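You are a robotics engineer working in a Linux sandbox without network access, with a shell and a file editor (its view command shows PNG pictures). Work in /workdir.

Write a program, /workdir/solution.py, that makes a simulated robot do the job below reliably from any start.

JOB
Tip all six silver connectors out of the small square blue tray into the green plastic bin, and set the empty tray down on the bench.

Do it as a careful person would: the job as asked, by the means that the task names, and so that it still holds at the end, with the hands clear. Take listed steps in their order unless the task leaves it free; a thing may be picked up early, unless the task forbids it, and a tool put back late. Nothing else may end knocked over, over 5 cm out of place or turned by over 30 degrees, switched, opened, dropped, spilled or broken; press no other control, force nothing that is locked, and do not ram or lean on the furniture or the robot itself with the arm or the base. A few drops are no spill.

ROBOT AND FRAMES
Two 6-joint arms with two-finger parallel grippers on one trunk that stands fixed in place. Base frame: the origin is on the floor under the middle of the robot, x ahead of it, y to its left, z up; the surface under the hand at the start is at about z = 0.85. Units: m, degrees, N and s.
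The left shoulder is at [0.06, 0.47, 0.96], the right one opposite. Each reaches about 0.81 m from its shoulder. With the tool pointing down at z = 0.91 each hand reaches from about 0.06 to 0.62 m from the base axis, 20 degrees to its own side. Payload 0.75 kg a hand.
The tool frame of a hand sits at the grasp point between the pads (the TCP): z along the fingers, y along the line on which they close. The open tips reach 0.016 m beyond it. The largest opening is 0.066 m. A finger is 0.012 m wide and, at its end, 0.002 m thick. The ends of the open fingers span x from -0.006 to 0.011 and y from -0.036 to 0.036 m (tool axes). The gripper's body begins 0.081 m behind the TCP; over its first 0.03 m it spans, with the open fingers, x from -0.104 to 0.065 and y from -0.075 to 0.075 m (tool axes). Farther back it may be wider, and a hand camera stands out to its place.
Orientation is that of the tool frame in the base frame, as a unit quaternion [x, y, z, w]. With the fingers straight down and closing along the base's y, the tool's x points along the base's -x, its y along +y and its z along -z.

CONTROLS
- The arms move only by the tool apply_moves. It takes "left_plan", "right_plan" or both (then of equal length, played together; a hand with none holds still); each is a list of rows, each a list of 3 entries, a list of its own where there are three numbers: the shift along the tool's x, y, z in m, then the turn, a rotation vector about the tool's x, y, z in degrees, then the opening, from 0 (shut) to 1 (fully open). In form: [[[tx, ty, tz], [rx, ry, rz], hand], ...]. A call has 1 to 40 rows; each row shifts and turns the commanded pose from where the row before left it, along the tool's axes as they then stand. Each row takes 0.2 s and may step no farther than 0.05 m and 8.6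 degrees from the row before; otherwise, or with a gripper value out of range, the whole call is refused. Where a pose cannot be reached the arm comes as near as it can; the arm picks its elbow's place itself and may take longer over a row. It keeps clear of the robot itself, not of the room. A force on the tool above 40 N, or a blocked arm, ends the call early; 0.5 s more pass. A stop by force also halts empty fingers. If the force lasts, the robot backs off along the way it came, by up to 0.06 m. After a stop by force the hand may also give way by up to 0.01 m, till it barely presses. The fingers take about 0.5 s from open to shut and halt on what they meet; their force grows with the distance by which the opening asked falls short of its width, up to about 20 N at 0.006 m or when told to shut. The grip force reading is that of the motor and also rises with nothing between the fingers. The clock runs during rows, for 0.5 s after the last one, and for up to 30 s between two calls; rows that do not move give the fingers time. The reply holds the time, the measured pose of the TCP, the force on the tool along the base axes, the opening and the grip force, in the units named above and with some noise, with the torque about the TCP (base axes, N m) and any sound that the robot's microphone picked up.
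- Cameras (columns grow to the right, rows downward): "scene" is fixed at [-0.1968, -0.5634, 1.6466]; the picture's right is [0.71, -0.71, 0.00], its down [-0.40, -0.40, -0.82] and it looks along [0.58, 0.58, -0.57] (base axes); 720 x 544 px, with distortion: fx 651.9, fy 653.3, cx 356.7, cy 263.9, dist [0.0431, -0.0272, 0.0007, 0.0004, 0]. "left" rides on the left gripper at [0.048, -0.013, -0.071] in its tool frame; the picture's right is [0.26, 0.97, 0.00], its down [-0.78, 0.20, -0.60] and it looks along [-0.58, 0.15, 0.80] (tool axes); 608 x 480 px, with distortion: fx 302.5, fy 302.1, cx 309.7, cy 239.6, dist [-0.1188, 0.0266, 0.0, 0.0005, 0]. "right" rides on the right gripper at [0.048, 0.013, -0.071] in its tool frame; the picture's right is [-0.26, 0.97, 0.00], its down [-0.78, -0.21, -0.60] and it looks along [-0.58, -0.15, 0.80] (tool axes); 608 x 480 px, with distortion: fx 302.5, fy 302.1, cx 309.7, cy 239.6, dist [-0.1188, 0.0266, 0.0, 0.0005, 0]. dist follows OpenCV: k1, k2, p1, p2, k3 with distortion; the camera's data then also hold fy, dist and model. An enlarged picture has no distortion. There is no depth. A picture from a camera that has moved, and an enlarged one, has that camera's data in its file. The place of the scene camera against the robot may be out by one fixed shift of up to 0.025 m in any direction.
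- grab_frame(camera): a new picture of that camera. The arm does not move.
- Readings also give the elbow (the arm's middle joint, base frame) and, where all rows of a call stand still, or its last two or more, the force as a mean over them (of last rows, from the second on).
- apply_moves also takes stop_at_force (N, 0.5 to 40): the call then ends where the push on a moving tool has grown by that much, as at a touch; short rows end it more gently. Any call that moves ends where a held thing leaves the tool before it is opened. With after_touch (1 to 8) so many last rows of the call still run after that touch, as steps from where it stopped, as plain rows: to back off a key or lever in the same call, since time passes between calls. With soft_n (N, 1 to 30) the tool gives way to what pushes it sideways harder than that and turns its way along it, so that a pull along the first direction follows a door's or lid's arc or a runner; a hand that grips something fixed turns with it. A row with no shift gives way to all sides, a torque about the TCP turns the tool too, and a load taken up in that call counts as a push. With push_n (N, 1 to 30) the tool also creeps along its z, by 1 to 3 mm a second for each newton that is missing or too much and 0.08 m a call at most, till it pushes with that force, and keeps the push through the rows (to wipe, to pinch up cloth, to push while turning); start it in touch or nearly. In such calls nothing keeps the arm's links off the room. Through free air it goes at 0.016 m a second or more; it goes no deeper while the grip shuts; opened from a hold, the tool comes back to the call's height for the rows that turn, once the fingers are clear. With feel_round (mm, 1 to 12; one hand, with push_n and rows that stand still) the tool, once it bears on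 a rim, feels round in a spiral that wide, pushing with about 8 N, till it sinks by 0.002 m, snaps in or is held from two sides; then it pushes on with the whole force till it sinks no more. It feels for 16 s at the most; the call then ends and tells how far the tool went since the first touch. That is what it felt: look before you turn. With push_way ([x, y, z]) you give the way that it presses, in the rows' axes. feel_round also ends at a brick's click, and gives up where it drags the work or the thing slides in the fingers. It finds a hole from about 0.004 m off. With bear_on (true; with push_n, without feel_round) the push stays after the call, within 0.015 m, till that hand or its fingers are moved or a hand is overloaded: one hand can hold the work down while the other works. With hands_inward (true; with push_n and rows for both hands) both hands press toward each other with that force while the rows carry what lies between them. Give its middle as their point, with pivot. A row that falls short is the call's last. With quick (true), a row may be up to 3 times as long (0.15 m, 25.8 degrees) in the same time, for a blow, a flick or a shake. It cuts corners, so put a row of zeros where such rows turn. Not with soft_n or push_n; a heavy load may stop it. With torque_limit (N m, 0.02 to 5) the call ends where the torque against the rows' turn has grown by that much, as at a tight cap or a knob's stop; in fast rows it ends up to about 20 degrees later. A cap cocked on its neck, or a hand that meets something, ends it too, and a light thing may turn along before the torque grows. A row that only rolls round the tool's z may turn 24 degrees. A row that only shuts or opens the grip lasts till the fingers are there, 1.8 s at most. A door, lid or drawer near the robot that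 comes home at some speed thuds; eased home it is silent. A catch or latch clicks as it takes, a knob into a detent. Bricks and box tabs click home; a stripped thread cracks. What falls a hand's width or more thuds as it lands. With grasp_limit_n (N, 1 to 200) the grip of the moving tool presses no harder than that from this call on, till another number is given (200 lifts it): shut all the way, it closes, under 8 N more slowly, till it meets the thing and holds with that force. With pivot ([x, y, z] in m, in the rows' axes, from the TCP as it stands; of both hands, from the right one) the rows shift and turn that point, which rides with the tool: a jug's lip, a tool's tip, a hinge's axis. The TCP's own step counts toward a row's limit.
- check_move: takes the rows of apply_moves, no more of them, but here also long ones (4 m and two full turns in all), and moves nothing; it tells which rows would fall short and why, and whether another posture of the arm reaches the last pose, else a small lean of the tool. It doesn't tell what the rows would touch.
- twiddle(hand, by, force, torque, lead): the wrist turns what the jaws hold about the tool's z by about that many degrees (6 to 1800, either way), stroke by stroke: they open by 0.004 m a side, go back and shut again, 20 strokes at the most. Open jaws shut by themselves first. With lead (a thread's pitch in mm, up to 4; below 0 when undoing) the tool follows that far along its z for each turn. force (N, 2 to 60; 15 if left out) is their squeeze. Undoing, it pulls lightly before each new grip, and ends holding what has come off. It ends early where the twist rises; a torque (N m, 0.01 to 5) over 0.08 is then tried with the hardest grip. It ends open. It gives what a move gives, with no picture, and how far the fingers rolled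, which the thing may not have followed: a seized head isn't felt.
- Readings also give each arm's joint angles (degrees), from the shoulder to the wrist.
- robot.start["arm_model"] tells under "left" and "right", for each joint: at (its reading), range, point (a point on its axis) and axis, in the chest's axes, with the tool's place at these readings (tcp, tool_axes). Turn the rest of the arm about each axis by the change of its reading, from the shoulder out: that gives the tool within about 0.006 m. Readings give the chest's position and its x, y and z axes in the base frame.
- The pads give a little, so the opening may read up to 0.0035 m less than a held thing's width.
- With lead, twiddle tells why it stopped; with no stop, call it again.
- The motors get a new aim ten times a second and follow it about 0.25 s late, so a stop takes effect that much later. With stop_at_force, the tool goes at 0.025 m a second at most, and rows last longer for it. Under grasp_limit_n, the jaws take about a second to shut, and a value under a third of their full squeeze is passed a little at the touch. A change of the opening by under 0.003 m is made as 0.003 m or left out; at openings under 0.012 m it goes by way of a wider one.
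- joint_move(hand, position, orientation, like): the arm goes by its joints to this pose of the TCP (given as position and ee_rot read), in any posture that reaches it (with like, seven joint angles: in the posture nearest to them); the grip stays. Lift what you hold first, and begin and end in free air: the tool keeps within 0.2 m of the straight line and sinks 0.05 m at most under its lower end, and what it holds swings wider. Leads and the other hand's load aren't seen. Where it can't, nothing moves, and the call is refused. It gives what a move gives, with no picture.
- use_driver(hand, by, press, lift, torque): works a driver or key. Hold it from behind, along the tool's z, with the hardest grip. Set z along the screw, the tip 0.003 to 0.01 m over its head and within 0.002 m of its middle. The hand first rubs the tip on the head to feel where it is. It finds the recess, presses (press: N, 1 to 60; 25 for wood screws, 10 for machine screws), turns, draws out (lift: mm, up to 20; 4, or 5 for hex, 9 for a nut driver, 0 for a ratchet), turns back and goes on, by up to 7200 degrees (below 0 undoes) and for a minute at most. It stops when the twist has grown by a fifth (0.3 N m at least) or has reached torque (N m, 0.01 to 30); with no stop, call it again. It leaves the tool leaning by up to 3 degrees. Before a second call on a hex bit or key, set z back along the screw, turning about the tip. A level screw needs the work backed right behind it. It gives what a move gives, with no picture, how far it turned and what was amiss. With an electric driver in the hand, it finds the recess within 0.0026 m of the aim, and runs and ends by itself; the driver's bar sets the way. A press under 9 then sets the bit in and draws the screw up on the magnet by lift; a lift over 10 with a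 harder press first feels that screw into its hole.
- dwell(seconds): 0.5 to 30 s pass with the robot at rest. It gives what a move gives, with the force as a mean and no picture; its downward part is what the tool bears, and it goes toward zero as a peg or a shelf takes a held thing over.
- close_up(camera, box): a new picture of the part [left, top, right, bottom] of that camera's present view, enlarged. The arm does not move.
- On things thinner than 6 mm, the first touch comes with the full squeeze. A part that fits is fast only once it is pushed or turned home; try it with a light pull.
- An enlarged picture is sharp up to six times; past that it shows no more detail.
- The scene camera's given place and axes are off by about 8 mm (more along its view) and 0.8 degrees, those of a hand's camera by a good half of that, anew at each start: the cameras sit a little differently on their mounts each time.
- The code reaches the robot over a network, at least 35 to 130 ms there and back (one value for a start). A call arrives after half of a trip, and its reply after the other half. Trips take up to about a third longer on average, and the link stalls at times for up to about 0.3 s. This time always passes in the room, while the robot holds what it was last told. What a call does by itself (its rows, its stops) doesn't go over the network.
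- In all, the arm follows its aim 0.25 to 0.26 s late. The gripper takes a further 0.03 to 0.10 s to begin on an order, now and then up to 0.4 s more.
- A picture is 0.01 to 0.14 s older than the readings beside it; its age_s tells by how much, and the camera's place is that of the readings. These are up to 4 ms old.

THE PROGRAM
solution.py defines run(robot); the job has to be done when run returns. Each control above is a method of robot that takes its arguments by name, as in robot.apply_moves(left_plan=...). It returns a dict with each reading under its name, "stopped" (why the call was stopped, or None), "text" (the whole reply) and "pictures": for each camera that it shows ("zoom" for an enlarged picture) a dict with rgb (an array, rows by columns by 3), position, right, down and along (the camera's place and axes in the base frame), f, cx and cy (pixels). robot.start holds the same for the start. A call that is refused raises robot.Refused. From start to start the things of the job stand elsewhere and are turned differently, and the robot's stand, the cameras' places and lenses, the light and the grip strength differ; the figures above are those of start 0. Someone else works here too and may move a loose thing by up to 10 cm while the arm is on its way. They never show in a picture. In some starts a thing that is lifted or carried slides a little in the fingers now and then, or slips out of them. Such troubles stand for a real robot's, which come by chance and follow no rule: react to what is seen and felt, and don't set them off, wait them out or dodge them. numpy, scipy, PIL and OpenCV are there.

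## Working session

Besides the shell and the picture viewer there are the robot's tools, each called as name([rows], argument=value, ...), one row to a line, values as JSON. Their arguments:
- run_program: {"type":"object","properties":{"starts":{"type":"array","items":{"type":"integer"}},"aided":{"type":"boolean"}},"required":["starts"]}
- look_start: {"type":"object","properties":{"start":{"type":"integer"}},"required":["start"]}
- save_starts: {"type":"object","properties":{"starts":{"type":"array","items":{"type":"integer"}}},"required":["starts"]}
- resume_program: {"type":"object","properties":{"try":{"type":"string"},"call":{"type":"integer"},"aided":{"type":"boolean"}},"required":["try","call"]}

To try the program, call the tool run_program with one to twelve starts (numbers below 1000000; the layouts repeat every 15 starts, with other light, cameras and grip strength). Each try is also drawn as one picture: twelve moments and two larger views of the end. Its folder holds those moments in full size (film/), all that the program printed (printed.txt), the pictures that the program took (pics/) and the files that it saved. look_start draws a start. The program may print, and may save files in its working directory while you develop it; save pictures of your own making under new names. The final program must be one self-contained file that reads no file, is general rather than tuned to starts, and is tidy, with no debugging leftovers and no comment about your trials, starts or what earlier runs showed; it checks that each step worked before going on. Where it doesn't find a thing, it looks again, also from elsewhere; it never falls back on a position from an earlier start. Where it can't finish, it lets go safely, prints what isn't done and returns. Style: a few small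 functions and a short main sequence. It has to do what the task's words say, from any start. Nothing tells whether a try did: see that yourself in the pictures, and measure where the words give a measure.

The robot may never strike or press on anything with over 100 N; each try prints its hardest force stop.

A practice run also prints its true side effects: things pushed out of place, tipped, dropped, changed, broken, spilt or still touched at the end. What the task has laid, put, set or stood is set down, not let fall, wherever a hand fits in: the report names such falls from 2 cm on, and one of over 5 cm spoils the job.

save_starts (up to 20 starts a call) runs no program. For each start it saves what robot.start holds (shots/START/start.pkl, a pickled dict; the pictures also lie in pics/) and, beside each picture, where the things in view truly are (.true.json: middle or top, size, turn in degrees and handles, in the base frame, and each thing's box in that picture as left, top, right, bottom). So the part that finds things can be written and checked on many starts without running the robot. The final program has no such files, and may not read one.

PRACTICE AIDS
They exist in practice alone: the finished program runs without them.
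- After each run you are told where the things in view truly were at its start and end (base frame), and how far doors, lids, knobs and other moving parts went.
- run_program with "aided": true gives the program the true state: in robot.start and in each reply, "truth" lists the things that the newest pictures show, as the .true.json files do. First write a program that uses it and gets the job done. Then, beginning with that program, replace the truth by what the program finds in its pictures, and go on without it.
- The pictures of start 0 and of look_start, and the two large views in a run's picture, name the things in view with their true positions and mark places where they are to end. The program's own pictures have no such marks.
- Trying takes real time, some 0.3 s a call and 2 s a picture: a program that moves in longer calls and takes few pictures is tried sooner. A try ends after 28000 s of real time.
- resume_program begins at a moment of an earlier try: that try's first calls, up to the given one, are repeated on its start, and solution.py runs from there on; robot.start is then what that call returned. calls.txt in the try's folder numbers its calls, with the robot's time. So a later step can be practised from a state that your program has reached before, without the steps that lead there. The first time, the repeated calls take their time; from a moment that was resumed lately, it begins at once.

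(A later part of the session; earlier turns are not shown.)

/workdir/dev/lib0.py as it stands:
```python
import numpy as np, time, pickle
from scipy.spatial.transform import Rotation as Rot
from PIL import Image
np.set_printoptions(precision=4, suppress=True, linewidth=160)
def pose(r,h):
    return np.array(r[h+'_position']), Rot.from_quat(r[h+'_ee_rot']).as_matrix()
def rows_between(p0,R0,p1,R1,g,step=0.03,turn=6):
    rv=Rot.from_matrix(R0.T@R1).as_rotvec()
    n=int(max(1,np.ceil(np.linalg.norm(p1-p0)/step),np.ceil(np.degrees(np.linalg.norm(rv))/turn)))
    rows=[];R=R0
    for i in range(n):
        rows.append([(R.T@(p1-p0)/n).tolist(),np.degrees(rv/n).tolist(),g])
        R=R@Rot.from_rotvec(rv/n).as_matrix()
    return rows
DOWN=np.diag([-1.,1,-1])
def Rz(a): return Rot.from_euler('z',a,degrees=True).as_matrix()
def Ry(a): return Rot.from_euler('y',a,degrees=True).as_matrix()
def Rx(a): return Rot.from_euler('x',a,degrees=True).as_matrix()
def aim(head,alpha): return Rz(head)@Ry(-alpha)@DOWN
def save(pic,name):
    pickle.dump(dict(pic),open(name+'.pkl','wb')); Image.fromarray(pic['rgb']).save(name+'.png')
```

run_program(starts=[5], aided=true)

```text
start 5: the program crashed; ended at 24 s after 17 calls; force stops 0; side effects: none; picture: runs/002_start5/film.png
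truly, at the start (base frame, m): screws tray middle [0.4, -0.1, 0.858], turned -180.0 degrees; returns bin middle [0.362, 0.12, 0.905], turned 7.0 degrees; camera connector middle [0.425, -0.078, 0.867], turned -180.0 degrees; camera connector middle [0.4, -0.078, 0.867], turned -180.0 degrees; camera connector middle [0.375, -0.078, 0.867], turned -180.0 degrees; camera connector middle [0.425, -0.122, 0.867], turned -180.0 degrees; camera connector middle [0.4, -0.122, 0.867], turned -180.0 degrees; camera connector middle [0.375, -0.122, 0.867], turned -180.0 degrees; charger box middle [0.565, 0.445, 0.91], turned -86.0 degrees; solid state drive box middle [0.557, -0.405, 0.861], turned 0.0 degrees; hub box middle [0.565, -0.565, 0.865], turned -90.0 degrees; battery box middle [0.565, 0.335, 0.877], turned -96.0 degrees; mouse box middle [0.57, 0.595, 0.875], turned 0.0 degrees; scan station power switch middle [0.643, -0.415, 0.892], turned to 50.0 degrees (shut 0.0, open 50.0)
truly, at the end (base frame, m): screws tray middle [0.4, -0.1, 0.858], turned -180.0 degrees; returns bin middle [0.362, 0.12, 0.905], turned 7.0 degrees; camera connector middle [0.425, -0.078, 0.867], turned -180.0 degrees; camera connector middle [0.4, -0.078, 0.867], turned -180.0 degrees; camera connector middle [0.375, -0.078, 0.867], turned -180.0 degrees; camera connector middle [0.425, -0.122, 0.867], turned -180.0 degrees; camera connector middle [0.375, -0.122, 0.867], turned -180.0 degrees; memory box middle [0.55, -0.175, 0.859], turned -90.0 degrees; adapter box middle [0.565, 0.025, 0.899], turned 0.0 degrees; order carton first long flap middle [0.687, 0.01, 1.007], turned to 100.6 degrees (shut 0.0, open 105.0); order carton second end flap middle [0.78, -0.114, 1.001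], turned to 109.5 degrees (shut 0.0, open 105.0); solid state drive box middle [0.557, -0.405, 0.861], turned 0.0 degrees; order carton middle [0.78, 0.01, 0.905], turned -90.0 degrees; memory stick box middle [0.558, 0.225, 0.858], turned 0.0 degrees; charger box middle [0.565, 0.445, 0.91], turned -86.0 degrees; scan station power switch middle [0.643, -0.415, 0.892], turned to 50.0 degrees (shut 0.0, open 50.0)
truly, parts that move: scan station power switch turns from 0 (shut) to 50 (open) degrees: 50 at the start, 50 to 50 on the way, 50 at the end; order carton first long flap turns from 0 (shut) to 105 (open) degrees: 100.6 at the start, 100.6 to 100.6 on the way, 100.6 at the end; order carton second end flap turns from 0 (shut) to 105 (open) degrees: 109.5 at the start, 109.5 to 109.5 on the way, 109.5 at the end; parcel scale power switch turns from 0 (shut) to 50 (open) degrees: 50 at the start, 50 to 50 on the way, 50 at the end; parcel scale tare key slides from 0 (shut) to 4 (open) mm: -0 at the start, -0 to -0 on the way, -0 at the end
int angles', 'left_elbow', 'right_position', 'right_ee_rot', 'right_force', 'right_wrist_torque', 'right_opening', 'right_grip_force', 'right_joint angles', 'right_elbow', "right joints allow a turn about the tool's z of", 'chest position', 'chest axes', 'truth', 'pictures']
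left err [ 0.0002  0.0031 -0.0036] [ 0.8519 -0.0376  0.5831] [27.4, 4.2, 0.0, 87.0, 56.4, 65.6, -75.9] None [] 7.2 6.83458685874939 [-13.2, 6.9, -6.9]
right err [0.0013 0.0002 0.0003] [-0.4584 -0.2292  0.    ] [43.3, 28.6, 0.0, 36.8, -0.4, 114.8, 43.1] None [] 8.0 1.6829416751861572 [-12.6, -12.2, -10.2]
right err [0.001  0.0001 0.    ] [-0.7225 -0.0513 -0.4827] [43.4, 28.7, 0.0, 36.7, -0.6, 115.0, -1.3] None [] 10.7 3.9501819610595703 [-1.0, -0.8, 1.9]
right err [ 0.001   0.0005 -0.0011] [-0.7288 -0.081  -0.4049] [43.5, 28.7, 0.0, 36.8, -0.6, 114.9, -46.4] None [] 13.7 4.2647786140441895 [-10.4, -10.4, -9.2]
1.14 times; it has an f, cx and cy of its own
{'position': array([0.3866, 0.2071, 1.143 ]), 'right': array([ 0.9661,  0.1366, -0.2191]), 'down': array([0.2037, 0.1187, 0.9718]), 'along': array([ 0.1588, -0.9835,  0.0869]), 'f': 346.3, 'cx': 310.7, 'cy': 171.3, 'age_s': 0.132, 'rgb': (480, 608, 3)}
right err [ 0.0011  0.0005 -0.0012] [-0.7288 -0.081  -0.4049] [43.5, 28.7, 0.0, 36.8, -0.6, 114.9, -46.4] None [] 15.0 1.5060725212097168 [-5.7, -4.9, -4.0]
right err [ 0.0011  0.0005 -0.0012] [-0.7288 -0.081  -0.4049] [43.5, 28.7, 0.0, 36.8, -0.6, 114.9, -46.4] None [] 15.8 1.2665750980377197 [-6.1, -5.3, -3.6]
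right err [ 0.0011  0.0006 -0.0013] [-0.6479  0.     -0.4049] [43.5, 28.8, 0.0, 36.8, -0.6, 114.9, -46.4] None [] 16.7 1.506697416305542 [-6.4, -4.8, -3.3]
left err [ 0.0008 -0.0019 -0.0044] [ 0.1146  0.6875 -0.4584] [16.5, -17.8, 0.0, 92.1, 0.1, 106.5, 16.0] None [] 20.9 6.799972772598267 [-1.8, -0.7, -7.7]
right err [ 0.0002 -0.0001  0.0025] [-0.6145 -0.3669  0.4622] [30.3, 22.1, 0.0, 83.1, 45.2, 58.2, -79.4] None [] 23.1 4.119691610336304 [2.2, 1.2, 5.9]
right err [0.0018 0.0006 0.0041] [-0.5395 -0.3797  0.2813] [30.2, 26.2, 0.0, 88.4, 50.4, 51.8, -88.0] None [] 24.1 1.8080074787139893 [1.0, 0.1, 5.9]
Traceback (most recent call last):
  File "solution.py", line 52, in run
    save(r['pictures']['right'],f'h{hd}')
         ~~~~~~~~~~~~~^^^^^^^^^
KeyError: 'right'
```

```bash
cd /workdir; ls runs/002_start5 runs/002_start5/*/ | head -60; head -c 2500 runs/002_start5/printed.txt; cat runs/002_start5/calls.txt | cut -c1-200; python3 -c "
from PIL import Image; import numpy as np,glob
fs=sorted(glob.glob('runs/002_start5/**/z?.png',recursive=True)); print(fs)
gs=sorted(glob.glob('runs/002_start5/**/g?.png',recursive=True))
Image.fromarray(np.hstack([np.array(Image.open(f)) for f in gs])).save('dev/a.png')"
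```

```text
runs/002_start5:
calls.txt
film
film.png
g0.pkl
g0.png
g1.pkl
g1.png
g2.pkl
g2.png
pics
printed.txt
solution.py
z0.pkl
z0.png
z1.pkl
z1.png
z2.pkl
z2.png

runs/002_start5/film/:
00_0s.png
01_0s.png
02_7s.png
03_7s.png
04_7s.png
05_14s.png
06_14s.png
07_21s.png
08_21s.png
09_21s.png
10_24s.png
11_24s.png

runs/002_start5/pics/:
000_left.json
000_left.png
000_right.json
000_right.png
000_scene.json
000_scene.png
005_left.json
005_left.png
006_zoom.json
006_zoom.png
008_left.json
008_left.png
009_zoom.json
009_zoom.png
012_left.json
012_left.png
013_zoom.json
013_zoom.png
['Refused', 'start']
right err [ 0.001  -0.0012 -0.0001] [-0.4584 -0.1146  0.    ] [43.3, 28.2, 0.0, 37.5, -0.4, 114.5, 43.1] None [] 3.0 4.886566638946533 [-16.0, -16.4, -14.1]
time: 3.0
left_position: [0.3003, 0.4702, 1.1582]
left_ee_rot: [0.001, 1.0, -0.001, -0.003]
left_force: [-1.2, 0.7, -1.4]
left_wrist_torque: [-0.06, -0.21, -0.05]
left_opening: 0.066
left_grip_force: 0.1
left_joint angles: [-0.1, -19.3, 0.0, 90.8, 0.1, 108.8, -0.3]
left_elbow: [0.0169, 0.4701, 1.2629]
right_position: [0.401, -0.1512, 1.1199]
right_ee_rot: [0.0, 1.0, -0.004, 0.001]
right_force: [-16.0, -16.4, -14.1]
right_wrist_torque: [0.25, -0.22, 0.02]
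right_opening: 0.0126
right_grip_force: 0.0
right_joint angles: [43.3, 28.2, 0.0, 37.5, -0.4, 114.5, 43.1]
right_elbow: [0.2009, -0.3371, 1.1959]
right joints allow a turn about the tool's z of: [130.0, -210.0]
chest position: [-0.0, -0.0001, 0.96]
chest axes: [[1.0, 0.0, 0.0], [0.0, 1.0, 0.0], [0.0, 0.0, 1.0]]
['stopped', 'text', 'time', 'left_position', 'left_ee_rot', 'left_force', 'left_wrist_torque', 'left_opening', 'left_grip_force', 'left_joint angles', 'left_elbow', 'right_position', 'right_ee_rot', 'right_force', 'right_wrist_torque', 'right_opening', 'right_grip_force', 'right_joint angles', 'right_elbow', "right joints allow a turn about the tool's z of", 'chest position', 'chest axes', 'truth', 'pictures']
left err [ 0.0002  0.0031 -0.0036] [ 0.8519 -0.0376  0.5831] [27.4, 4.2, 0.0, 87.0, 56.4, 65.6, -75.9] None [] 7.2 6.83458685874939 [-13.2, 6.9, -6.9]
right err [0.0013 0.0002 0.0003] [-0.4584 -0.2292  0.    ] [43.3, 28.6, 0.0, 36.8, -0.4, 114.8, 43.1] None [] 8.0 1.6829416751861572 [-12.6, -12.2, -10.2]
right err [0.001  0.0001 0.    ] [-0.7225 -0.0513 -0.4827] [43.4, 28.7, 0.0, 36.7, -0.6, 115.0, -1.3] None [] 10.7 3.9501819610595703 [-1.0, -0.8, 1.9]
right err [ 0.001   0.0005 -0.0011] [-0.7288 -0.081  -0.4049] [43.5, 28.7, 0.0, 36.8, -0.6, 114.9, -46.4] None [] 13.7 4.2647786140441895 [-10.4, -10.4, -9.2]
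1.14 times; it has an f, cx and cy of its own
{'position': array([0.3866, 0.2071, 1.143 ]), 'right': array([ 0.9661,  0.1366, -0.2191]), 'down': array([0.2037, 0.1187, 0.9718]), 'along': array([ 0.1588, -0.9835,  0.0869]), 'f': 346.3, 'cx': 310.7, 'cy': 171.3, 'age_s': 0.132, 'rgb': (480, 608, 3)}
right err [ 0.0011  0.0005 -0.0012] [-0.7288 -0.081  -0.4049] [43.5, 28.7, 0.0, 36.8, -0.6, 114.9, -46.4] None [] 15.0 1.5060725212097168 [-5.7, -4.9, -4.0]
right err [ 0.0011  0.0005 -0.0012] [-0.7288 -0.081  -0.4049] [1 3.0 s apply_moves
2 7.2 s apply_moves
3 8.0 s apply_moves
4 8.1 s grab_frame
5 8.4 s close_up
6 10.7 s apply_moves
7 10.8 s grab_frame
8 11.1 s close_up
9 13.7 s apply_moves
10 13.8 s grab_frame
11 14.0 s close_up
12 15.0 s apply_moves
13 15.8 s apply_moves
14 16.7 s apply_moves
15 20.9 s apply_moves
16 23.1 s apply_moves
17 24.1 s apply_moves
['runs/002_start5/z0.png', 'runs/002_start5/z1.png', 'runs/002_start5/z2.png']
```

View /workdir/dev/a.png

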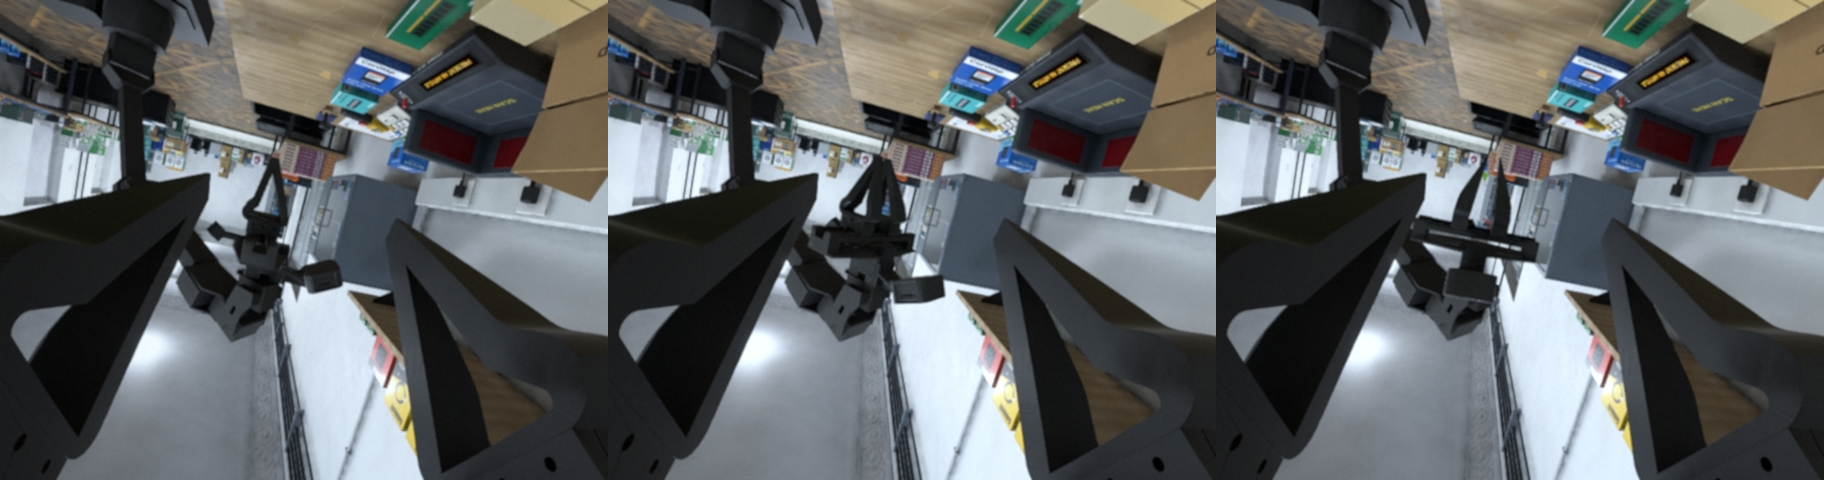

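```bash
cd /workdir; cat dev/lib0.py > solution.py; cat >> solution.py <<'EOF'
def run(robot):
    r=robot.start
    cmd={h:pose(r,h) for h in('left','right')}
    def go(h,p,R,g=1.0,**k):
        p=np.array(p,float)
        r=robot.apply_moves(**{h+'_plan':rows_between(*cmd[h],p,R,g)},**k)
        cmd[h]=(p,R)
        pm,Rm=pose(r,h)
        print(h,'err',pm-p,np.degrees(Rot.from_matrix(Rm@R.T).as_rotvec()),r[h+'_joint angles'],r['stopped'], r[h+'_force'])
        return r
    def shot(c,name,box=None):
        z=robot.grab_frame(camera=c) if box is None else robot.close_up(camera=c,box=box)
        p=z['pictures'][c if box is None else 'zoom']
        Image.fromarray(p['rgb']).save(name+'.png'); pickle.dump((dict(p),{k:v for k,v in z.items() if k!='pictures'},{k:v for k,v in r.items() if k!='pictures'}),open(name+'.pkl','wb'))
    r=go('right',[0.40,-0.15,1.12],aim(0,0),0.2)
    r=go('left',[0.40,0.12,1.15],aim(-90,60),1.0)
    for i,hd in enumerate([0,90]):
        r=go('right',[0.40,-0.15,1.12],aim(hd,0),0.2)
        shot('left',f'z{i}',[150,145,405,346])
    r=go('left',[0.3,0.4,1.15],aim(0,0),1.0)
    for hd in (90,0):
        c=np.array([0.40,-0.1,0.871])
        side=np.array([0.055,0,0]) if hd==90 else np.array([0,-0.055,0])
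        r=go('right',c+side+[0,0,0.12],aim(hd,45),0.3)
        r=go('right',c+side+[0,0,0.05],aim(hd,45),0.3)
        shot('right',f'h{hd}')
        r=go('right',c+side+[0,0,0.12],aim(hd,45),0.3)
    r=go('right',[0.35,-0.3,1.0],aim(45,0),0.3)
    for g in (1,0.6,0.3,0):
        r=go('right',[0.35,-0.3,1.0],aim(45,0),g)
        shot('right',f'f{g}')
    shot('scene','tray',[370,390,490,495])
    print(robot.check_move(right_plan=[[[0,0,0.1],[0,0,0],1],[[0,0,-0.9],[0,0,0],1]]))
EOF
```

```text
(no output)
```

run_program(starts=[5], aided=true)

```text
start 5: the program ran to its end; ended at 36 s after 26 calls; force stops 0; side effects: none; picture: runs/003_start5/film.png
truly, at the start (base frame, m): screws tray middle [0.4, -0.1, 0.858], turned -180.0 degrees; returns bin middle [0.362, 0.12, 0.905], turned 7.0 degrees; camera connector middle [0.425, -0.078, 0.867], turned -180.0 degrees; camera connector middle [0.4, -0.078, 0.867], turned -180.0 degrees; camera connector middle [0.375, -0.078, 0.867], turned -180.0 degrees; camera connector middle [0.425, -0.122, 0.867], turned -180.0 degrees; camera connector middle [0.4, -0.122, 0.867], turned -180.0 degrees; camera connector middle [0.375, -0.122, 0.867], turned -180.0 degrees; charger box middle [0.565, 0.445, 0.91], turned -86.0 degrees; solid state drive box middle [0.557, -0.405, 0.861], turned 0.0 degrees; hub box middle [0.565, -0.565, 0.865], turned -90.0 degrees; battery box middle [0.565, 0.335, 0.877], turned -96.0 degrees; mouse box middle [0.57, 0.595, 0.875], turned 0.0 degrees; scan station power switch middle [0.643, -0.415, 0.892], turned to 50.0 degrees (shut 0.0, open 50.0)
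truly, at the end (base frame, m): screws tray middle [0.4, -0.1, 0.858], turned -180.0 degrees; returns bin middle [0.362, 0.12, 0.905], turned 7.0 degrees; camera connector middle [0.425, -0.078, 0.867], turned -180.0 degrees; camera connector middle [0.4, -0.078, 0.867], turned -180.0 degrees; camera connector middle [0.375, -0.078, 0.867], turned -180.0 degrees; camera connector middle [0.425, -0.122, 0.867], turned -180.0 degrees; camera connector middle [0.4, -0.122, 0.867], turned -180.0 degrees; camera connector middle [0.375, -0.122, 0.867], turned -180.0 degrees; solid state drive box middle [0.557, -0.405, 0.861], turned 0.0 degrees; memory box middle [0.55, -0.175, 0.859], turned -90.0 degrees; scan station power switch middle [0.643, -0.415, 0.892], turned to 50.0 degrees (shut 0.0, open 50.0); charger box middle [0.565, 0.445, 0.91], turned -86.0 degrees; hub box middle [0.565, -0.565, 0.865], turned -90.0 degrees; battery box middle [0.565, 0.335, 0.877], turned -96.0 degrees; adapter box middle [0.565, 0.025, 0.899], turned 0.0 degrees; memory stick box middle [0.558, 0.225, 0.858], turned 0.0 degrees
truly, parts that move: scan station power switch turns from 0 (shut) to 50 (open) degrees: 50 at the start, 50 to 50 on the way, 50 at the end; order carton first long flap turns from 0 (shut) to 105 (open) degrees: 100.6 at the start, 100.6 to 100.6 on the way, 100.6 at the end; order carton second end flap turns from 0 (shut) to 105 (open) degrees: 109.5 at the start, 109.5 to 109.5 on the way, 109.5 at the end; parcel scale power switch turns from 0 (shut) to 50 (open) degrees: 50 at the start, 50 to 50 on the way, 50 at the end; parcel scale tare key slides from 0 (shut) to 4 (open) mm: -0 at the start, -0 to -0 on the way, -0 at the end
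2 m and 0.0 degrees; no clear posture reaches the last pose from here)', 'truth': [{'name': 'screws tray', 'centre': [0.4, -0.1, 0.858], 'size': [0.11, 0.11, 0.016], 'yaw': -180.0, 'tilt': 0, 'foot_top_z': [0.85, 0.866]}, {'name': 'returns bin', 'centre': [0.362, 0.12, 0.905], 'size': [0.17, 0.2, 0.11], 'yaw': 7.0, 'tilt': 0, 'foot_top_z': [0.85, 0.96]}, {'name': 'camera connector', 'centre': [0.425, -0.078, 0.867], 'size': [0.015, 0.014, 0.028], 'yaw': -180.0, 'tilt': 0, 'foot_top_z': [0.853, 0.881]}, {'name': 'camera connector', 'centre': [0.4, -0.078, 0.867], 'size': [0.015, 0.014, 0.028], 'yaw': -180.0, 'tilt': 0, 'foot_top_z': [0.853, 0.881]}, {'name': 'camera connector', 'centre': [0.375, -0.078, 0.867], 'size': [0.015, 0.014, 0.028], 'yaw': -180.0, 'tilt': 0, 'foot_top_z': [0.853, 0.881]}, {'name': 'camera connector', 'centre': [0.425, -0.122, 0.867], 'size': [0.015, 0.014, 0.028], 'yaw': -180.0, 'tilt': 0, 'foot_top_z': [0.853, 0.881]}, {'name': 'camera connector', 'centre': [0.4, -0.122, 0.867], 'size': [0.015, 0.014, 0.028], 'yaw': -180.0, 'tilt': 0, 'foot_top_z': [0.853, 0.881]}, {'name': 'camera connector', 'centre': [0.375, -0.122, 0.867], 'size': [0.015, 0.014, 0.028], 'yaw': -180.0, 'tilt': 0, 'foot_top_z': [0.853, 0.881]}, {'name': 'solid state drive box', 'centre': [0.557, -0.405, 0.861], 'size': [0.105, 0.022, 0.14], 'yaw': 0.0, 'tilt': 90, 'foot_top_z': [0.85, 0.872]}, {'name': 'memory box', 'centre': [0.55, -0.175, 0.859], 'size': [0.16, 0.018, 0.062], 'yaw': -90.0, 'tilt': 90, 'foot_top_z': [0.85, 0.868]}, {'name': 'scan station power switch', 'centre': [0.643, -0.415, 0.892], 'handles': [[0.644, -0.415, 0.897]], 'moves': 'turns', 'axis': [0.0, 1.0, 0.0], 'pivot': [0.642, -0.415, 0.881], 'now': 50.0, 'shut_open': [0.0, 50.0]}, {'name': 'charger box',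 'centre': [0.565, 0.445, 0.91], 'size': [0.075, 0.045, 0.12], 'yaw': -86.0, 'tilt': 0, 'foot_top_z': [0.85, 0.97]}, {'name': 'hub box', 'centre': [0.565, -0.565, 0.865], 'size': [0.11, 0.03, 0.1], 'yaw': -90.0, 'tilt': 90, 'foot_top_z': [0.85, 0.88]}, {'name': 'battery box', 'centre': [0.565, 0.335, 0.877], 'size': [0.062, 0.03, 0.055], 'yaw': -96.0, 'tilt': 0, 'foot_top_z': [0.85, 0.905]}, {'name': 'adapter box', 'centre': [0.565, 0.025, 0.899], 'size': [0.066, 0.125, 0.098], 'yaw': 0.0, 'tilt': 0, 'foot_top_z': [0.85, 0.948]}, {'name': 'memory stick box', 'centre': [0.558, 0.225, 0.858], 'size': [0.08, 0.016, 0.115], 'yaw': 0.0, 'tilt': 90, 'foot_top_z': [0.85, 0.866]}], 'pictures': {}}
```

```bash
cd /workdir; cut -c1-330 runs/003_start5/printed.txt; cat > dev/prof.py <<'EOF'
import pickle, numpy as np, cv2
from scipy.spatial.transform import Rotation as Rot
out=[]
for i in (0,1):
    p,z,r=pickle.load(open(f'runs/003_start5/z{i}.pkl','rb'))
    P=np.array(r['right_position']);R=Rot.from_quat(r['right_ee_rot']).as_matrix()
    a=np.arange(-0.14,0.14,0.0004); zz=np.arange(-0.26,0.04,0.0004)
    A,Z=np.meshgrid(a,zz)
    T=np.zeros(A.shape+(3,));T[...,i]=A;T[...,2]=Z
    W=T@R.T+P-p['position']
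    u=p['f']*(W@p['right'])/(W@p['along'])+p['cx'];v=p['f']*(W@p['down'])/(W@p['along'])+p['cy']
    im=cv2.remap(p['rgb'],u.astype('f4'),v.astype('f4'),cv2.INTER_LINEAR)
    im=(255*(im/255.)**0.5).astype('u1')
    for k in range(-12,14,2):
        x=int((k*0.01+0.14)/0.0004); cv2.line(im,(x,0),(x,im.shape[0]),(255,0,0) if k==0 else (255,255,0),1); cv2.putText(im,str(k),(x,12),0,0.45,(255,0,0),1)
    for k in range(-24,4,2):
        y=int((k*0.01+0.26)/0.0004); cv2.line(im,(0,y),(im.shape[1],y),(255,0,0) if k==0 else (255,255,0),1); cv2.putText(im,str(k),(0,y),0,0.45,(255,0,0),1)
    out.append(im)
cv2.imwrite('dev/a.png',np.hstack(out)[...,::-1])
d='runs/003_start5/'
L=lambda n:cv2.resize(cv2.imread(d+n+'.png'),(608,480))
cv2.imwrite('dev/b.png',np.vstack([np.hstack([L('h90'),L('h0'),L('tray')]),np.hstack([L('f1'),L('f0.3'),L('f0')])]))
EOF
python3 dev/prof.py
```

```text
right err [ 0.001  -0.0011  0.0004] [-0.4584 -0.1146  0.    ] [43.3, 28.4, 0.0, 37.1, -0.4, 114.8, 43.1] None [-15.7, -16.1, -13.8]
left err [ 0.0002  0.0028 -0.0032] [ 1.0329 -0.0781  0.513 ] [27.5, 4.2, 0.0, 86.7, 56.0, 65.7, -75.5] None [-13.1, 6.9, -6.9]
right err [0.0016 0.0003 0.0007] [-0.4584 -0.1146  0.    ] [43.3, 28.8, 0.0, 36.3, -0.4, 115.1, 43.1] None [-11.4, -11.2, -8.9]
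right err [ 0.002   0.0015 -0.0048] [-0.8104  0.     -0.6483] [43.5, 28.8, 0.0, 37.5, -0.7, 114.3, -46.3] None [4.6, 3.8, 4.8]
left err [ 0.0017 -0.0026 -0.0047] [ 0.4584  0.5729 -0.4584] [16.9, -17.7, 0.0, 92.0, -0.2, 106.4, 16.3] None [1.1, -1.2, -6.2]
right err [ 0.0004 -0.0003  0.0036] [-0.7201 -0.6223  0.4438] [30.2, 22.0, 0.0, 83.2, 45.2, 58.2, -79.5] None [1.6, 0.7, 5.3]
right err [ 0.0013 -0.0004  0.0033] [-0.2838 -0.4855  0.3251] [30.1, 26.9, 0.0, 89.6, 51.7, 50.6, -90.2] None [2.4, 0.7, 6.4]
right err [ 0.0002 -0.0005 -0.0231] [-1.5926  1.82    0.0523] [30.1, 24.4, 0.0, 84.2, 46.0, 57.4, -80.3] None [1.0, 1.6, -8.9]
right err [ 0.     -0.0029 -0.0011] [-0.4052 -0.0282  0.0802] [57.6, 7.0, 0.0, 106.6, -50.3, 51.2, 84.9] None [-6.0, -11.1, -0.6]
right err [ 0.0025 -0.0015  0.0042] [-0.1422 -0.6451 -0.5549] [57.6, 13.5, 0.0, 111.7, -59.6, 44.7, 98.7] None [1.0, 1.6, 6.9]
right err [ 0.0011 -0.0011 -0.0167] [-2.1069  0.6947 -0.0044] [57.7, 9.2, 0.0, 106.4, -50.8, 51.3, 85.4] None [2.0, 1.8, -8.5]
right err [-0.0007  0.     -0.0039] [-0.6789 -0.1572  0.0282] [30.8, -3.0, 0.0, 105.8, -0.6, 77.4, -14.1] None [-6.4, -3.1, -6.1]
right err [-0.0001 -0.0003 -0.0031] [-0.3615 -0.0257 -0.0776] [30.6, -3.0, 0.0, 105.6, -0.4, 77.6, -14.3] None [-4.0, -2.7, -4.7]
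right err [ 0.     -0.0003 -0.0029] [-0.3615 -0.0257 -0.0776] [30.6, -3.0, 0.0, 105.6, -0.4, 77.6, -14.3] None [-4.5, -2.4, -4.3]
right err [ 0.0002 -0.0002 -0.0027] [-0.3615 -0.0257 -0.0776] [30.5, -3.0, 0.0, 105.6, -0.4, 77.6, -14.3] None [-3.4, 0.4, -3.5]
right err [ 0.0002 -0.0003 -0.0026] [-0.3615 -0.0257 -0.0776] [30.5, -3.0, 0.0, 105.5, -0.4, 77.6, -14.3] None [1.8, 1.6, 1.1]
{'stopped': None, 'text': 'right hand would fall short: row 2 (row 2: joint 5 at its end (1 is at the shoulder); short by 0.572 m and 0.0 degrees; no clear posture reaches the last pose from here)', 'right hand would fall short': 'row 2 (row 2: joint 5 at its end (1 is at the shoulder); short by 0.572 m and 0.0 degrees; no clear
```

View /workdir/dev/a.png

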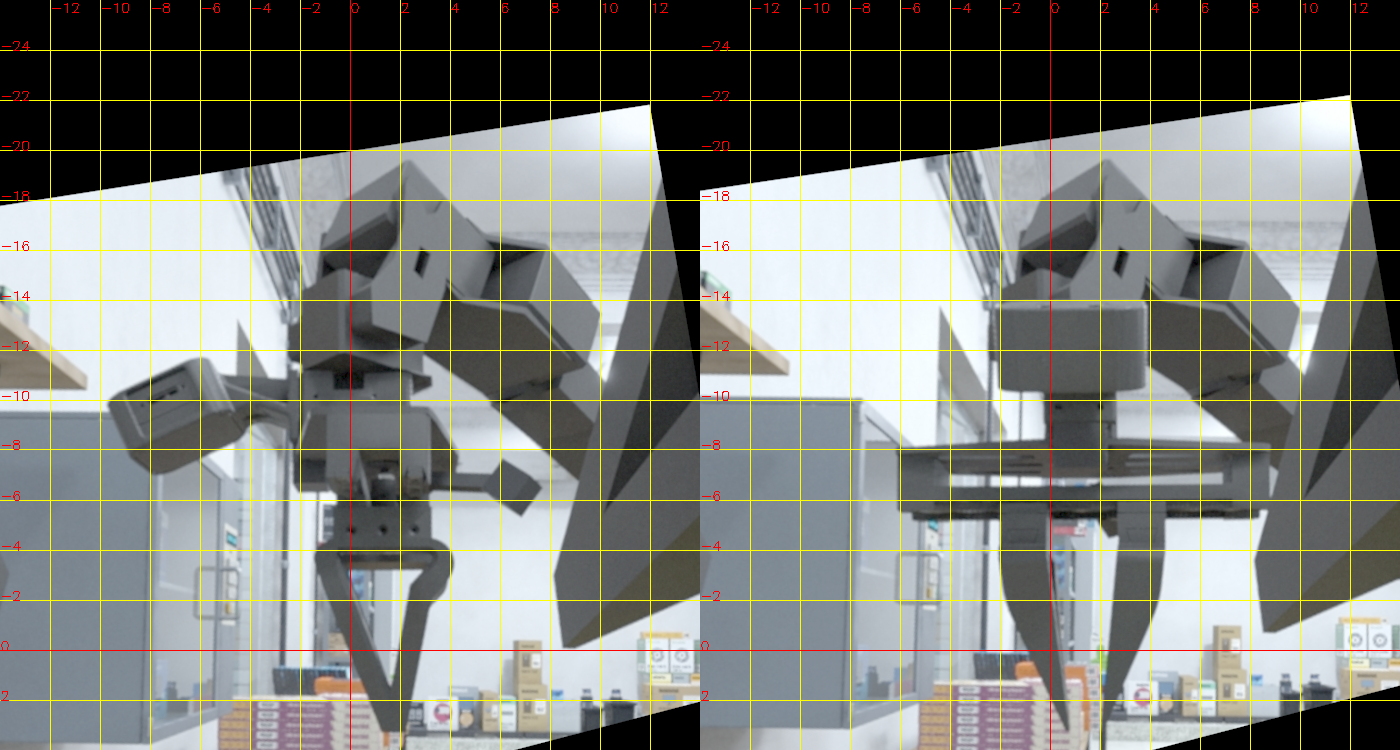

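View /workdir/dev/b.png

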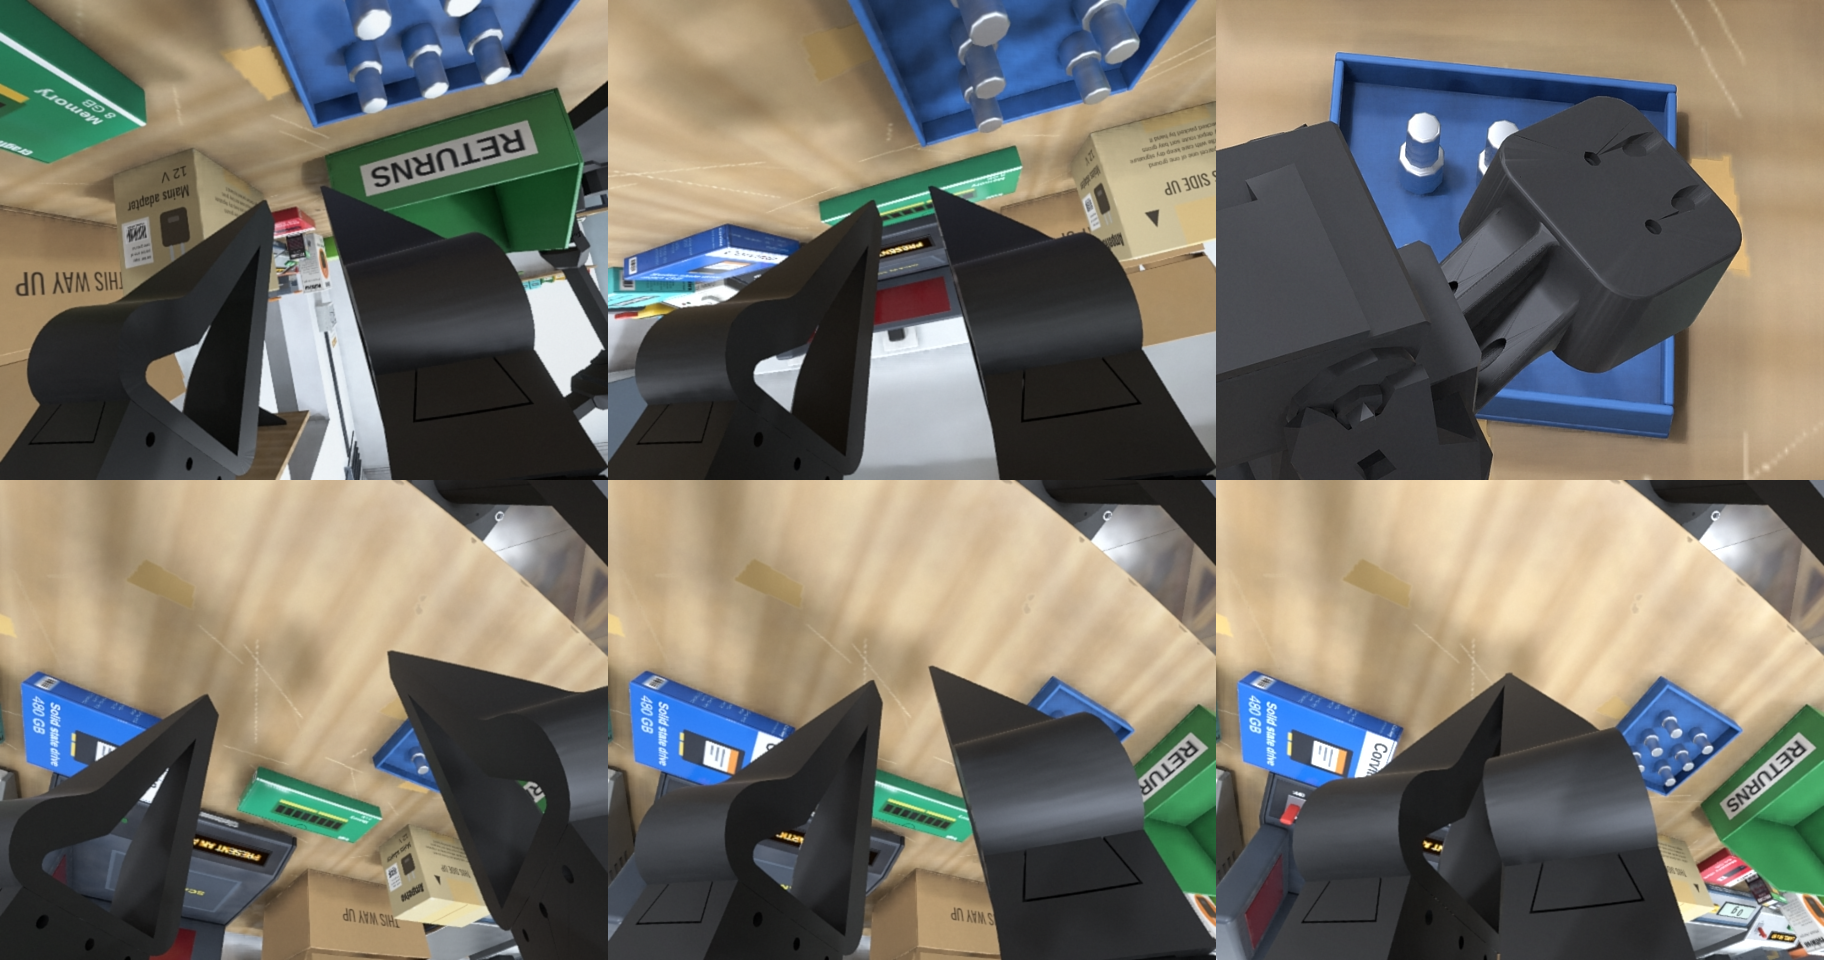

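```bash
cd /workdir; cat > dev/kin.py <<'EOF'
import json,sys
sys.path.insert(0,'/workdir/dev')
from lib0 import *
S=np.array([0.06,-0.47,0.96]);L1,L2,L3=0.3059,0.3,0.2
R0=np.array([[0,0,1.],[0,1,0],[-1,0,0]])
def ik(p,R,prev=None,S=S):
    W=p-L3*R[:,2]-S; r=np.hypot(*W[:2]); d=np.linalg.norm(W)
    if d>L1+L2-0.001: return None,d
    q1=np.degrees(np.arctan2(W[1],W[0])); el=np.arctan2(W[2],r)
    up=np.degrees(el+np.arccos((L1**2+d*d-L2**2)/(2*L1*d))); fo=np.degrees(el-np.arccos((L2**2+d*d-L1**2)/(2*L2*d)))
    q2=90-up-11.3;q4=90-fo-q2
    a,b,c=Rot.from_matrix((Rz(q1)@Ry(-fo)).T@R@R0.T).as_euler('XYX',degrees=True)
    q=np.array([q1,q2,q4,a,b,c])
    if prev is not None:
        best=None
        for cand in (q,q*[1,1,1,1,-1,1]+[0,0,0,180,0,180]):
            cand=prev+(cand-prev+180)%360-180
            if best is None or abs(cand-prev).sum()<abs(best-prev).sum(): best=cand
        q=best
    return q,d
LAY=[]
for s in range(15):
    t={x['name']:x for x in json.load(open(f'/workdir/shots/{s}/pics/000_scene.true.json'))['things']}
    LAY.append((np.array(t['screws tray']['centre']),np.array(t['returns bin']['centre']),t['returns bin']['yaw']))
HAND=np.array([[0.011,0,0.016],[0.03,0.025,-0.052],[0.03,-0.025,-0.052],[0.065,0.013,-0.084],[0.057,0.013,-0.073]]+[[x,y,z] for x in(-0.025,0.025) for y in(-.075,0,.075) for z in(-.073,-.105)]+[[x,y,z] for x,z in((-0.09,-.09),(-.108,-.118),(-.07,-.137)) for y in(-.024,.024)]+[[x,y,z] for x in(-.035,.035) for y in(-.035,.035) for z in(-.15,-.22)])
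EOF
cat > dev/plan.py <<'EOF'
from kin import *
al=50
G=aim(0,al)  # tool in tray frame
def tray_in_tool(s,u0=0.0):
    tip=np.array([u0,s*0.053,0.008])
    return lambda P:(np.asarray(P,float)-tip)@G+[0.007,0,0.016]
def path(b,byaw,s,off,e1=0,rho1=150,N=15,off1=None,m=0.02):
    T=tray_in_tool(s)
    g=np.linspace(-.055,.055,7)
    tr=T([[u,v,n] for u in g for v in g for n in(0,.016)])
    pts=np.vstack([tr,HAND])
    rad=np.degrees(np.arctan2(b[1]-S[1],b[0]-S[0]))
    out=[];prev=None
    for k in range(N+1):
        f=k/N; rho=rho1*f; e=40+(e1-40)*f**2
        o=off if off1 is None else off+(off1-off)*f
        R=aim(rad+o,90-e)@Rz(s*rho)
        gt=G@(R.T@[0,0,-1]); th=np.degrees(np.arccos(np.clip(-gt[2],-1,1))); ph=np.degrees(np.arctan2(-s*gt[1],gt[0]))
        lip=T([0.04,-s*0.04,0.016])
        rel=(pts-lip)@R.T
        loc=rel@Rz(byaw)
        inside=(abs(loc[:,0])<0.085-0.025)&(abs(loc[:,1])<0.1-0.025)
        z=np.max(np.where(inside,0.89,0.96+m)-rel[:,2])
        p=np.array([b[0],b[1],z])-R@lip
        q,d=ik(p,R,prev); prev=q if q is not None else prev
        out.append((rho,e,th,ph,z-0.85,d,q,p))
    return out
if __name__=='__main__':
  for s in(-1,1):
    for off in(-25,25):
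        print('s',s,'off',off)
        for o in path(LAY[0][1],LAY[0][2],s,off,N=10): print('rho %3d e %3d th %3d ph %3d z %.3f d %.3f'%o[:6],None if o[6] is None else o[6].round(0),o[7].round(3))
EOF
cd dev; python3 plan.py
```

```text
s -1 off -25
rho   0 e  40 th   0 ph 180 z 0.146 d 0.458 [ 69.  16.  93. -41.  30.  53.] [0.325 0.032 1.004]
rho  15 e  39 th  11 ph  87 z 0.148 d 0.477 [ 68.  17.  87. -36.  32.  32.] [0.338 0.04  1.024]
rho  30 e  38 th  23 ph  84 z 0.148 d 0.495 [ 67.  19.  82. -33.  35.  14.] [0.347 0.053 1.043]
rho  45 e  36 th  35 ph  81 z 0.143 d 0.509 [ 68.  21.  77. -35.  36.  -1.] [0.349 0.068 1.057]
rho  60 e  33 th  47 ph  77 z 0.137 d 0.517 [ 70.  23.  74. -38.  36. -12.] [0.344 0.085 1.066]
rho  75 e  30 th  60 ph  74 z 0.128 d 0.520 [ 72.  24.  73. -46.  35. -20.] [0.332 0.101 1.071]
rho  90 e  25 th  73 ph  69 z 0.117 d 0.516 [ 75.  25.  75. -58.  34. -22.] [0.314 0.116 1.068]
rho 105 e  20 th  87 ph  64 z 0.104 d 0.507 [ 78.  27.  78. -74.  34. -20.] [0.291 0.128 1.059]
rho 120 e  14 th 102 ph  59 z 0.092 d 0.497 [ 82.  29.  81. -92.  37. -16.] [0.265 0.138 1.042]
rho 135 e   7 th 116 ph  51 z 0.119 d 0.496 [  86.   30.   81. -102.   43.  -22.] [0.24  0.146 1.057]
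rho 150 e   0 th 131 ph  41 z 0.168 d 0.501 [  88.   30.   80. -109.   48.  -32.] [0.218 0.153 1.086]
s -1 off 25
rho   0 e  40 th   0 ph   0 z 0.146 d 0.558 [ 50.  38.  57.  42.  52. -60.] [0.391 0.09  1.004]
rho  15 e  39 th  11 ph  87 z 0.148 d 0.577 [ 51.  42.  47.  39.  57. -69.] [0.393 0.106 1.024]
rho  30 e  38 th  23 ph  84 z 0.148 d 0.589 [ 52.  45.  39.  37.  59. -80.] [0.389 0.121 1.043]
rho  45 e  36 th  35 ph  81 z 0.145 d 0.592 [ 53.  45.  36.  37.  59. -93.] [0.378 0.133 1.058]
rho  60 e  33 th  47 ph  77 z 0.140 d 0.586 [  55.   42.   41.   40.   55. -110.] [0.363 0.139 1.069]
rho  75 e  30 th  60 ph  74 z 0.136 d 0.571 [  56.   37.   50.   45.   49. -129.] [0.343 0.141 1.079]
rho  90 e  25 th  73 ph  69 z 0.129 d 0.546 [  58.   31.   63.   54.   41. -154.] [0.32  0.136 1.08 ]
rho 105 e  20 th  87 ph  64 z 0.120 d 0.513 [  59.   26.   76.   71.   35. -186.] [0.295 0.127 1.074]
rho 120 e  14 th 102 ph  59 z 0.104 d 0.472 [  60.   23.   89.   97.   33. -227.] [0.271 0.113 1.054]
rho 135 e   7 th 116 ph  51 z 0.119 d 0.440 [  61.   19.   98.  117.   36. -262.] [0.249 0.099 1.057]
rho 150 e   0 th 131 ph  41 z 0.168 d 0.420 [  63.   16.  104.  129.   41. -288.] [0.23  0.086 1.086]
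s 1 off -25
rho   0 e  40 th   0 ph -180 z 0.146 d 0.558 [ 87.  38.  57. -42.  52.  60.] [0.196 0.166 1.004]
rho  15 e  39 th  11 ph  87 z 0.148 d 0.577 [ 86.  42.  47. -39.  57.  69.] [0.205 0.18  1.024]
rho  30 e  38 th  23 ph  84 z 0.147 d 0.588 [ 85.  45.  39. -37.  59.  80.] [0.219 0.187 1.042]
rho  45 e  36 th  35 ph  81 z 0.143 d 0.591 [ 84.  45.  36. -37.  59.  93.] [0.234 0.189 1.057]
rho  60 e  33 th  47 ph  77 z 0.137 d 0.585 [ 83.  42.  42. -40.  54. 110.] [0.25  0.183 1.066]
rho  75 e  30 th  60 ph  74 z 0.132 d 0.570 [ 81.  37.  51. -45.  48. 130.] [0.266 0.171 1.075]
rho  90 e  25 th  73 ph  69 z 0.123 d 0.544 [ 80.  31.  64. -55.  40. 155.] [0.28  0.152 1.074]
rho 105 e  20 th  87 ph  64 z 0.112 d 0.510 [ 78.  26.  77. -72.  34. 188.] [0.291 0.128 1.066]
rho 120 e  14 th 102 ph  59 z 0.101 d 0.471 [ 77.  23.  89. -98.  33. 228.] [0.3   0.102 1.051]
rho 135 e   7 th 116 ph  51 z 0.119 d 0.440 [  76.   19.   98. -117.   36.  262.] [0.307 0.076 1.057]
rho 150 e   0 th 131 ph  41 z 0.168 d 0.420 [  74.   16.  104. -129.   41.  288.] [0.312 0.054 1.086]
s 1 off 25
rho   0 e  40 th   0 ph   0 z 0.146 d 0.458 [ 69.  16.  93.  41.  30. -53.] [0.205 0.078 1.004]
rho  15 e  39 th  11 ph  87 z 0.148 d 0.477 [ 70.  17.  87.  36.  32. -32.] [0.201 0.094 1.024]
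rho  30 e  38 th  23 ph  84 z 0.147 d 0.495 [ 70.  19.  82.  34.  35. -14.] [0.203 0.109 1.042]
rho  45 e  36 th  35 ph  81 z 0.143 d 0.509 [69. 21. 77. 35. 36.  1.] [0.212 0.122 1.057]
rho  60 e  33 th  47 ph  77 z 0.140 d 0.518 [68. 23. 74. 38. 36. 13.] [0.227 0.131 1.069]
rho  75 e  30 th  60 ph  74 z 0.132 d 0.521 [65. 24. 73. 45. 35. 21.] [0.247 0.135 1.075]
rho  90 e  25 th  73 ph  69 z 0.123 d 0.518 [62. 25. 74. 57. 34. 24.] [0.27  0.133 1.074]
rho 105 e  20 th  87 ph  64 z 0.112 d 0.510 [59. 26. 77. 72. 34. 22.] [0.295 0.127 1.066]
rho 120 e  14 th 102 ph  59 z 0.095 d 0.498 [55. 29. 81. 92. 37. 17.] [0.321 0.117 1.045]
rho 135 e   7 th 116 ph  51 z 0.119 d 0.496 [ 52.  30.  81. 102.  43.  22.] [0.345 0.105 1.057]
rho 150 e   0 th 131 ph  41 z 0.168 d 0.501 [ 49.  30.  80. 109.  48.  32.] [0.366 0.095 1.086]
```

```bash
cd /workdir; cat dev/lib0.py > solution.py; cat >> solution.py <<'EOF'
def run(robot):
    r=robot.start
    cmd={h:pose(r,h) for h in('left','right')}
    def rep(tag,r,h='right'):
        p,R=cmd[h]; pm,Rm=pose(r,h)
        print(tag,'t',r['time'],'err',((pm-p)*1000).round(1),np.degrees(Rot.from_matrix(Rm@R.T).as_rotvec()).round(1),r['stopped'], r[h+'_force'])
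    def go(p,R,g=0.25,h='right',tag='',step=0.03,still=0,**k):
        p=np.array(p,float)
        r=robot.apply_moves(**{h+'_plan':rows_between(*cmd[h],p,R,g,step)+[[[0,0,0],[0,0,0],g]]*still},**k)
        cmd[h]=(p,R); rep(tag,r,h)
        return r
    R=aim(0,50); c=np.array([0.39,-0.153,0.871])
    go(c+[0,0,0.2],R,tag='far')
    go(c+[0,0,0.05],R,tag='down')
    for i in range(3): rep('dwell',robot.dwell(seconds=1))
    go(c+[0,0,0.12],R,tag='up')
    for i in range(4): rep('dwell',robot.dwell(seconds=1))
    go(c+[0,0,0.05],R,tag='down still',still=5)
    go(c+[0,0,0.12],R,tag='up still',still=5)
    for i in range(3): go(c+[0,0,0.12],R,tag='again',still=3)
    go(c+[0,0,0.05],R,tag='down slow',step=0.005)
    go(c+[0,0,0.12],R,tag='up slow',step=0.005)
    go(c+[0,0,0.06],R,tag='down')
    p=c+[0,0,0.06]
    for d in ([0,3,0],[0,3,0],[0,-3,0],[0,-3,0],[0,-3,0],[3,0,0],[3,0,0],[-3,0,0],[-3,0,0],[0,0,3],[0,0,3],[0,0,3],[0,0,3],[0,0,-3],[0,0,-3],[0,0,-3]):
        p=p+np.array(d)/1000; go(p,R,tag=str(d),still=2)
EOF
```

```text
(no output)
```

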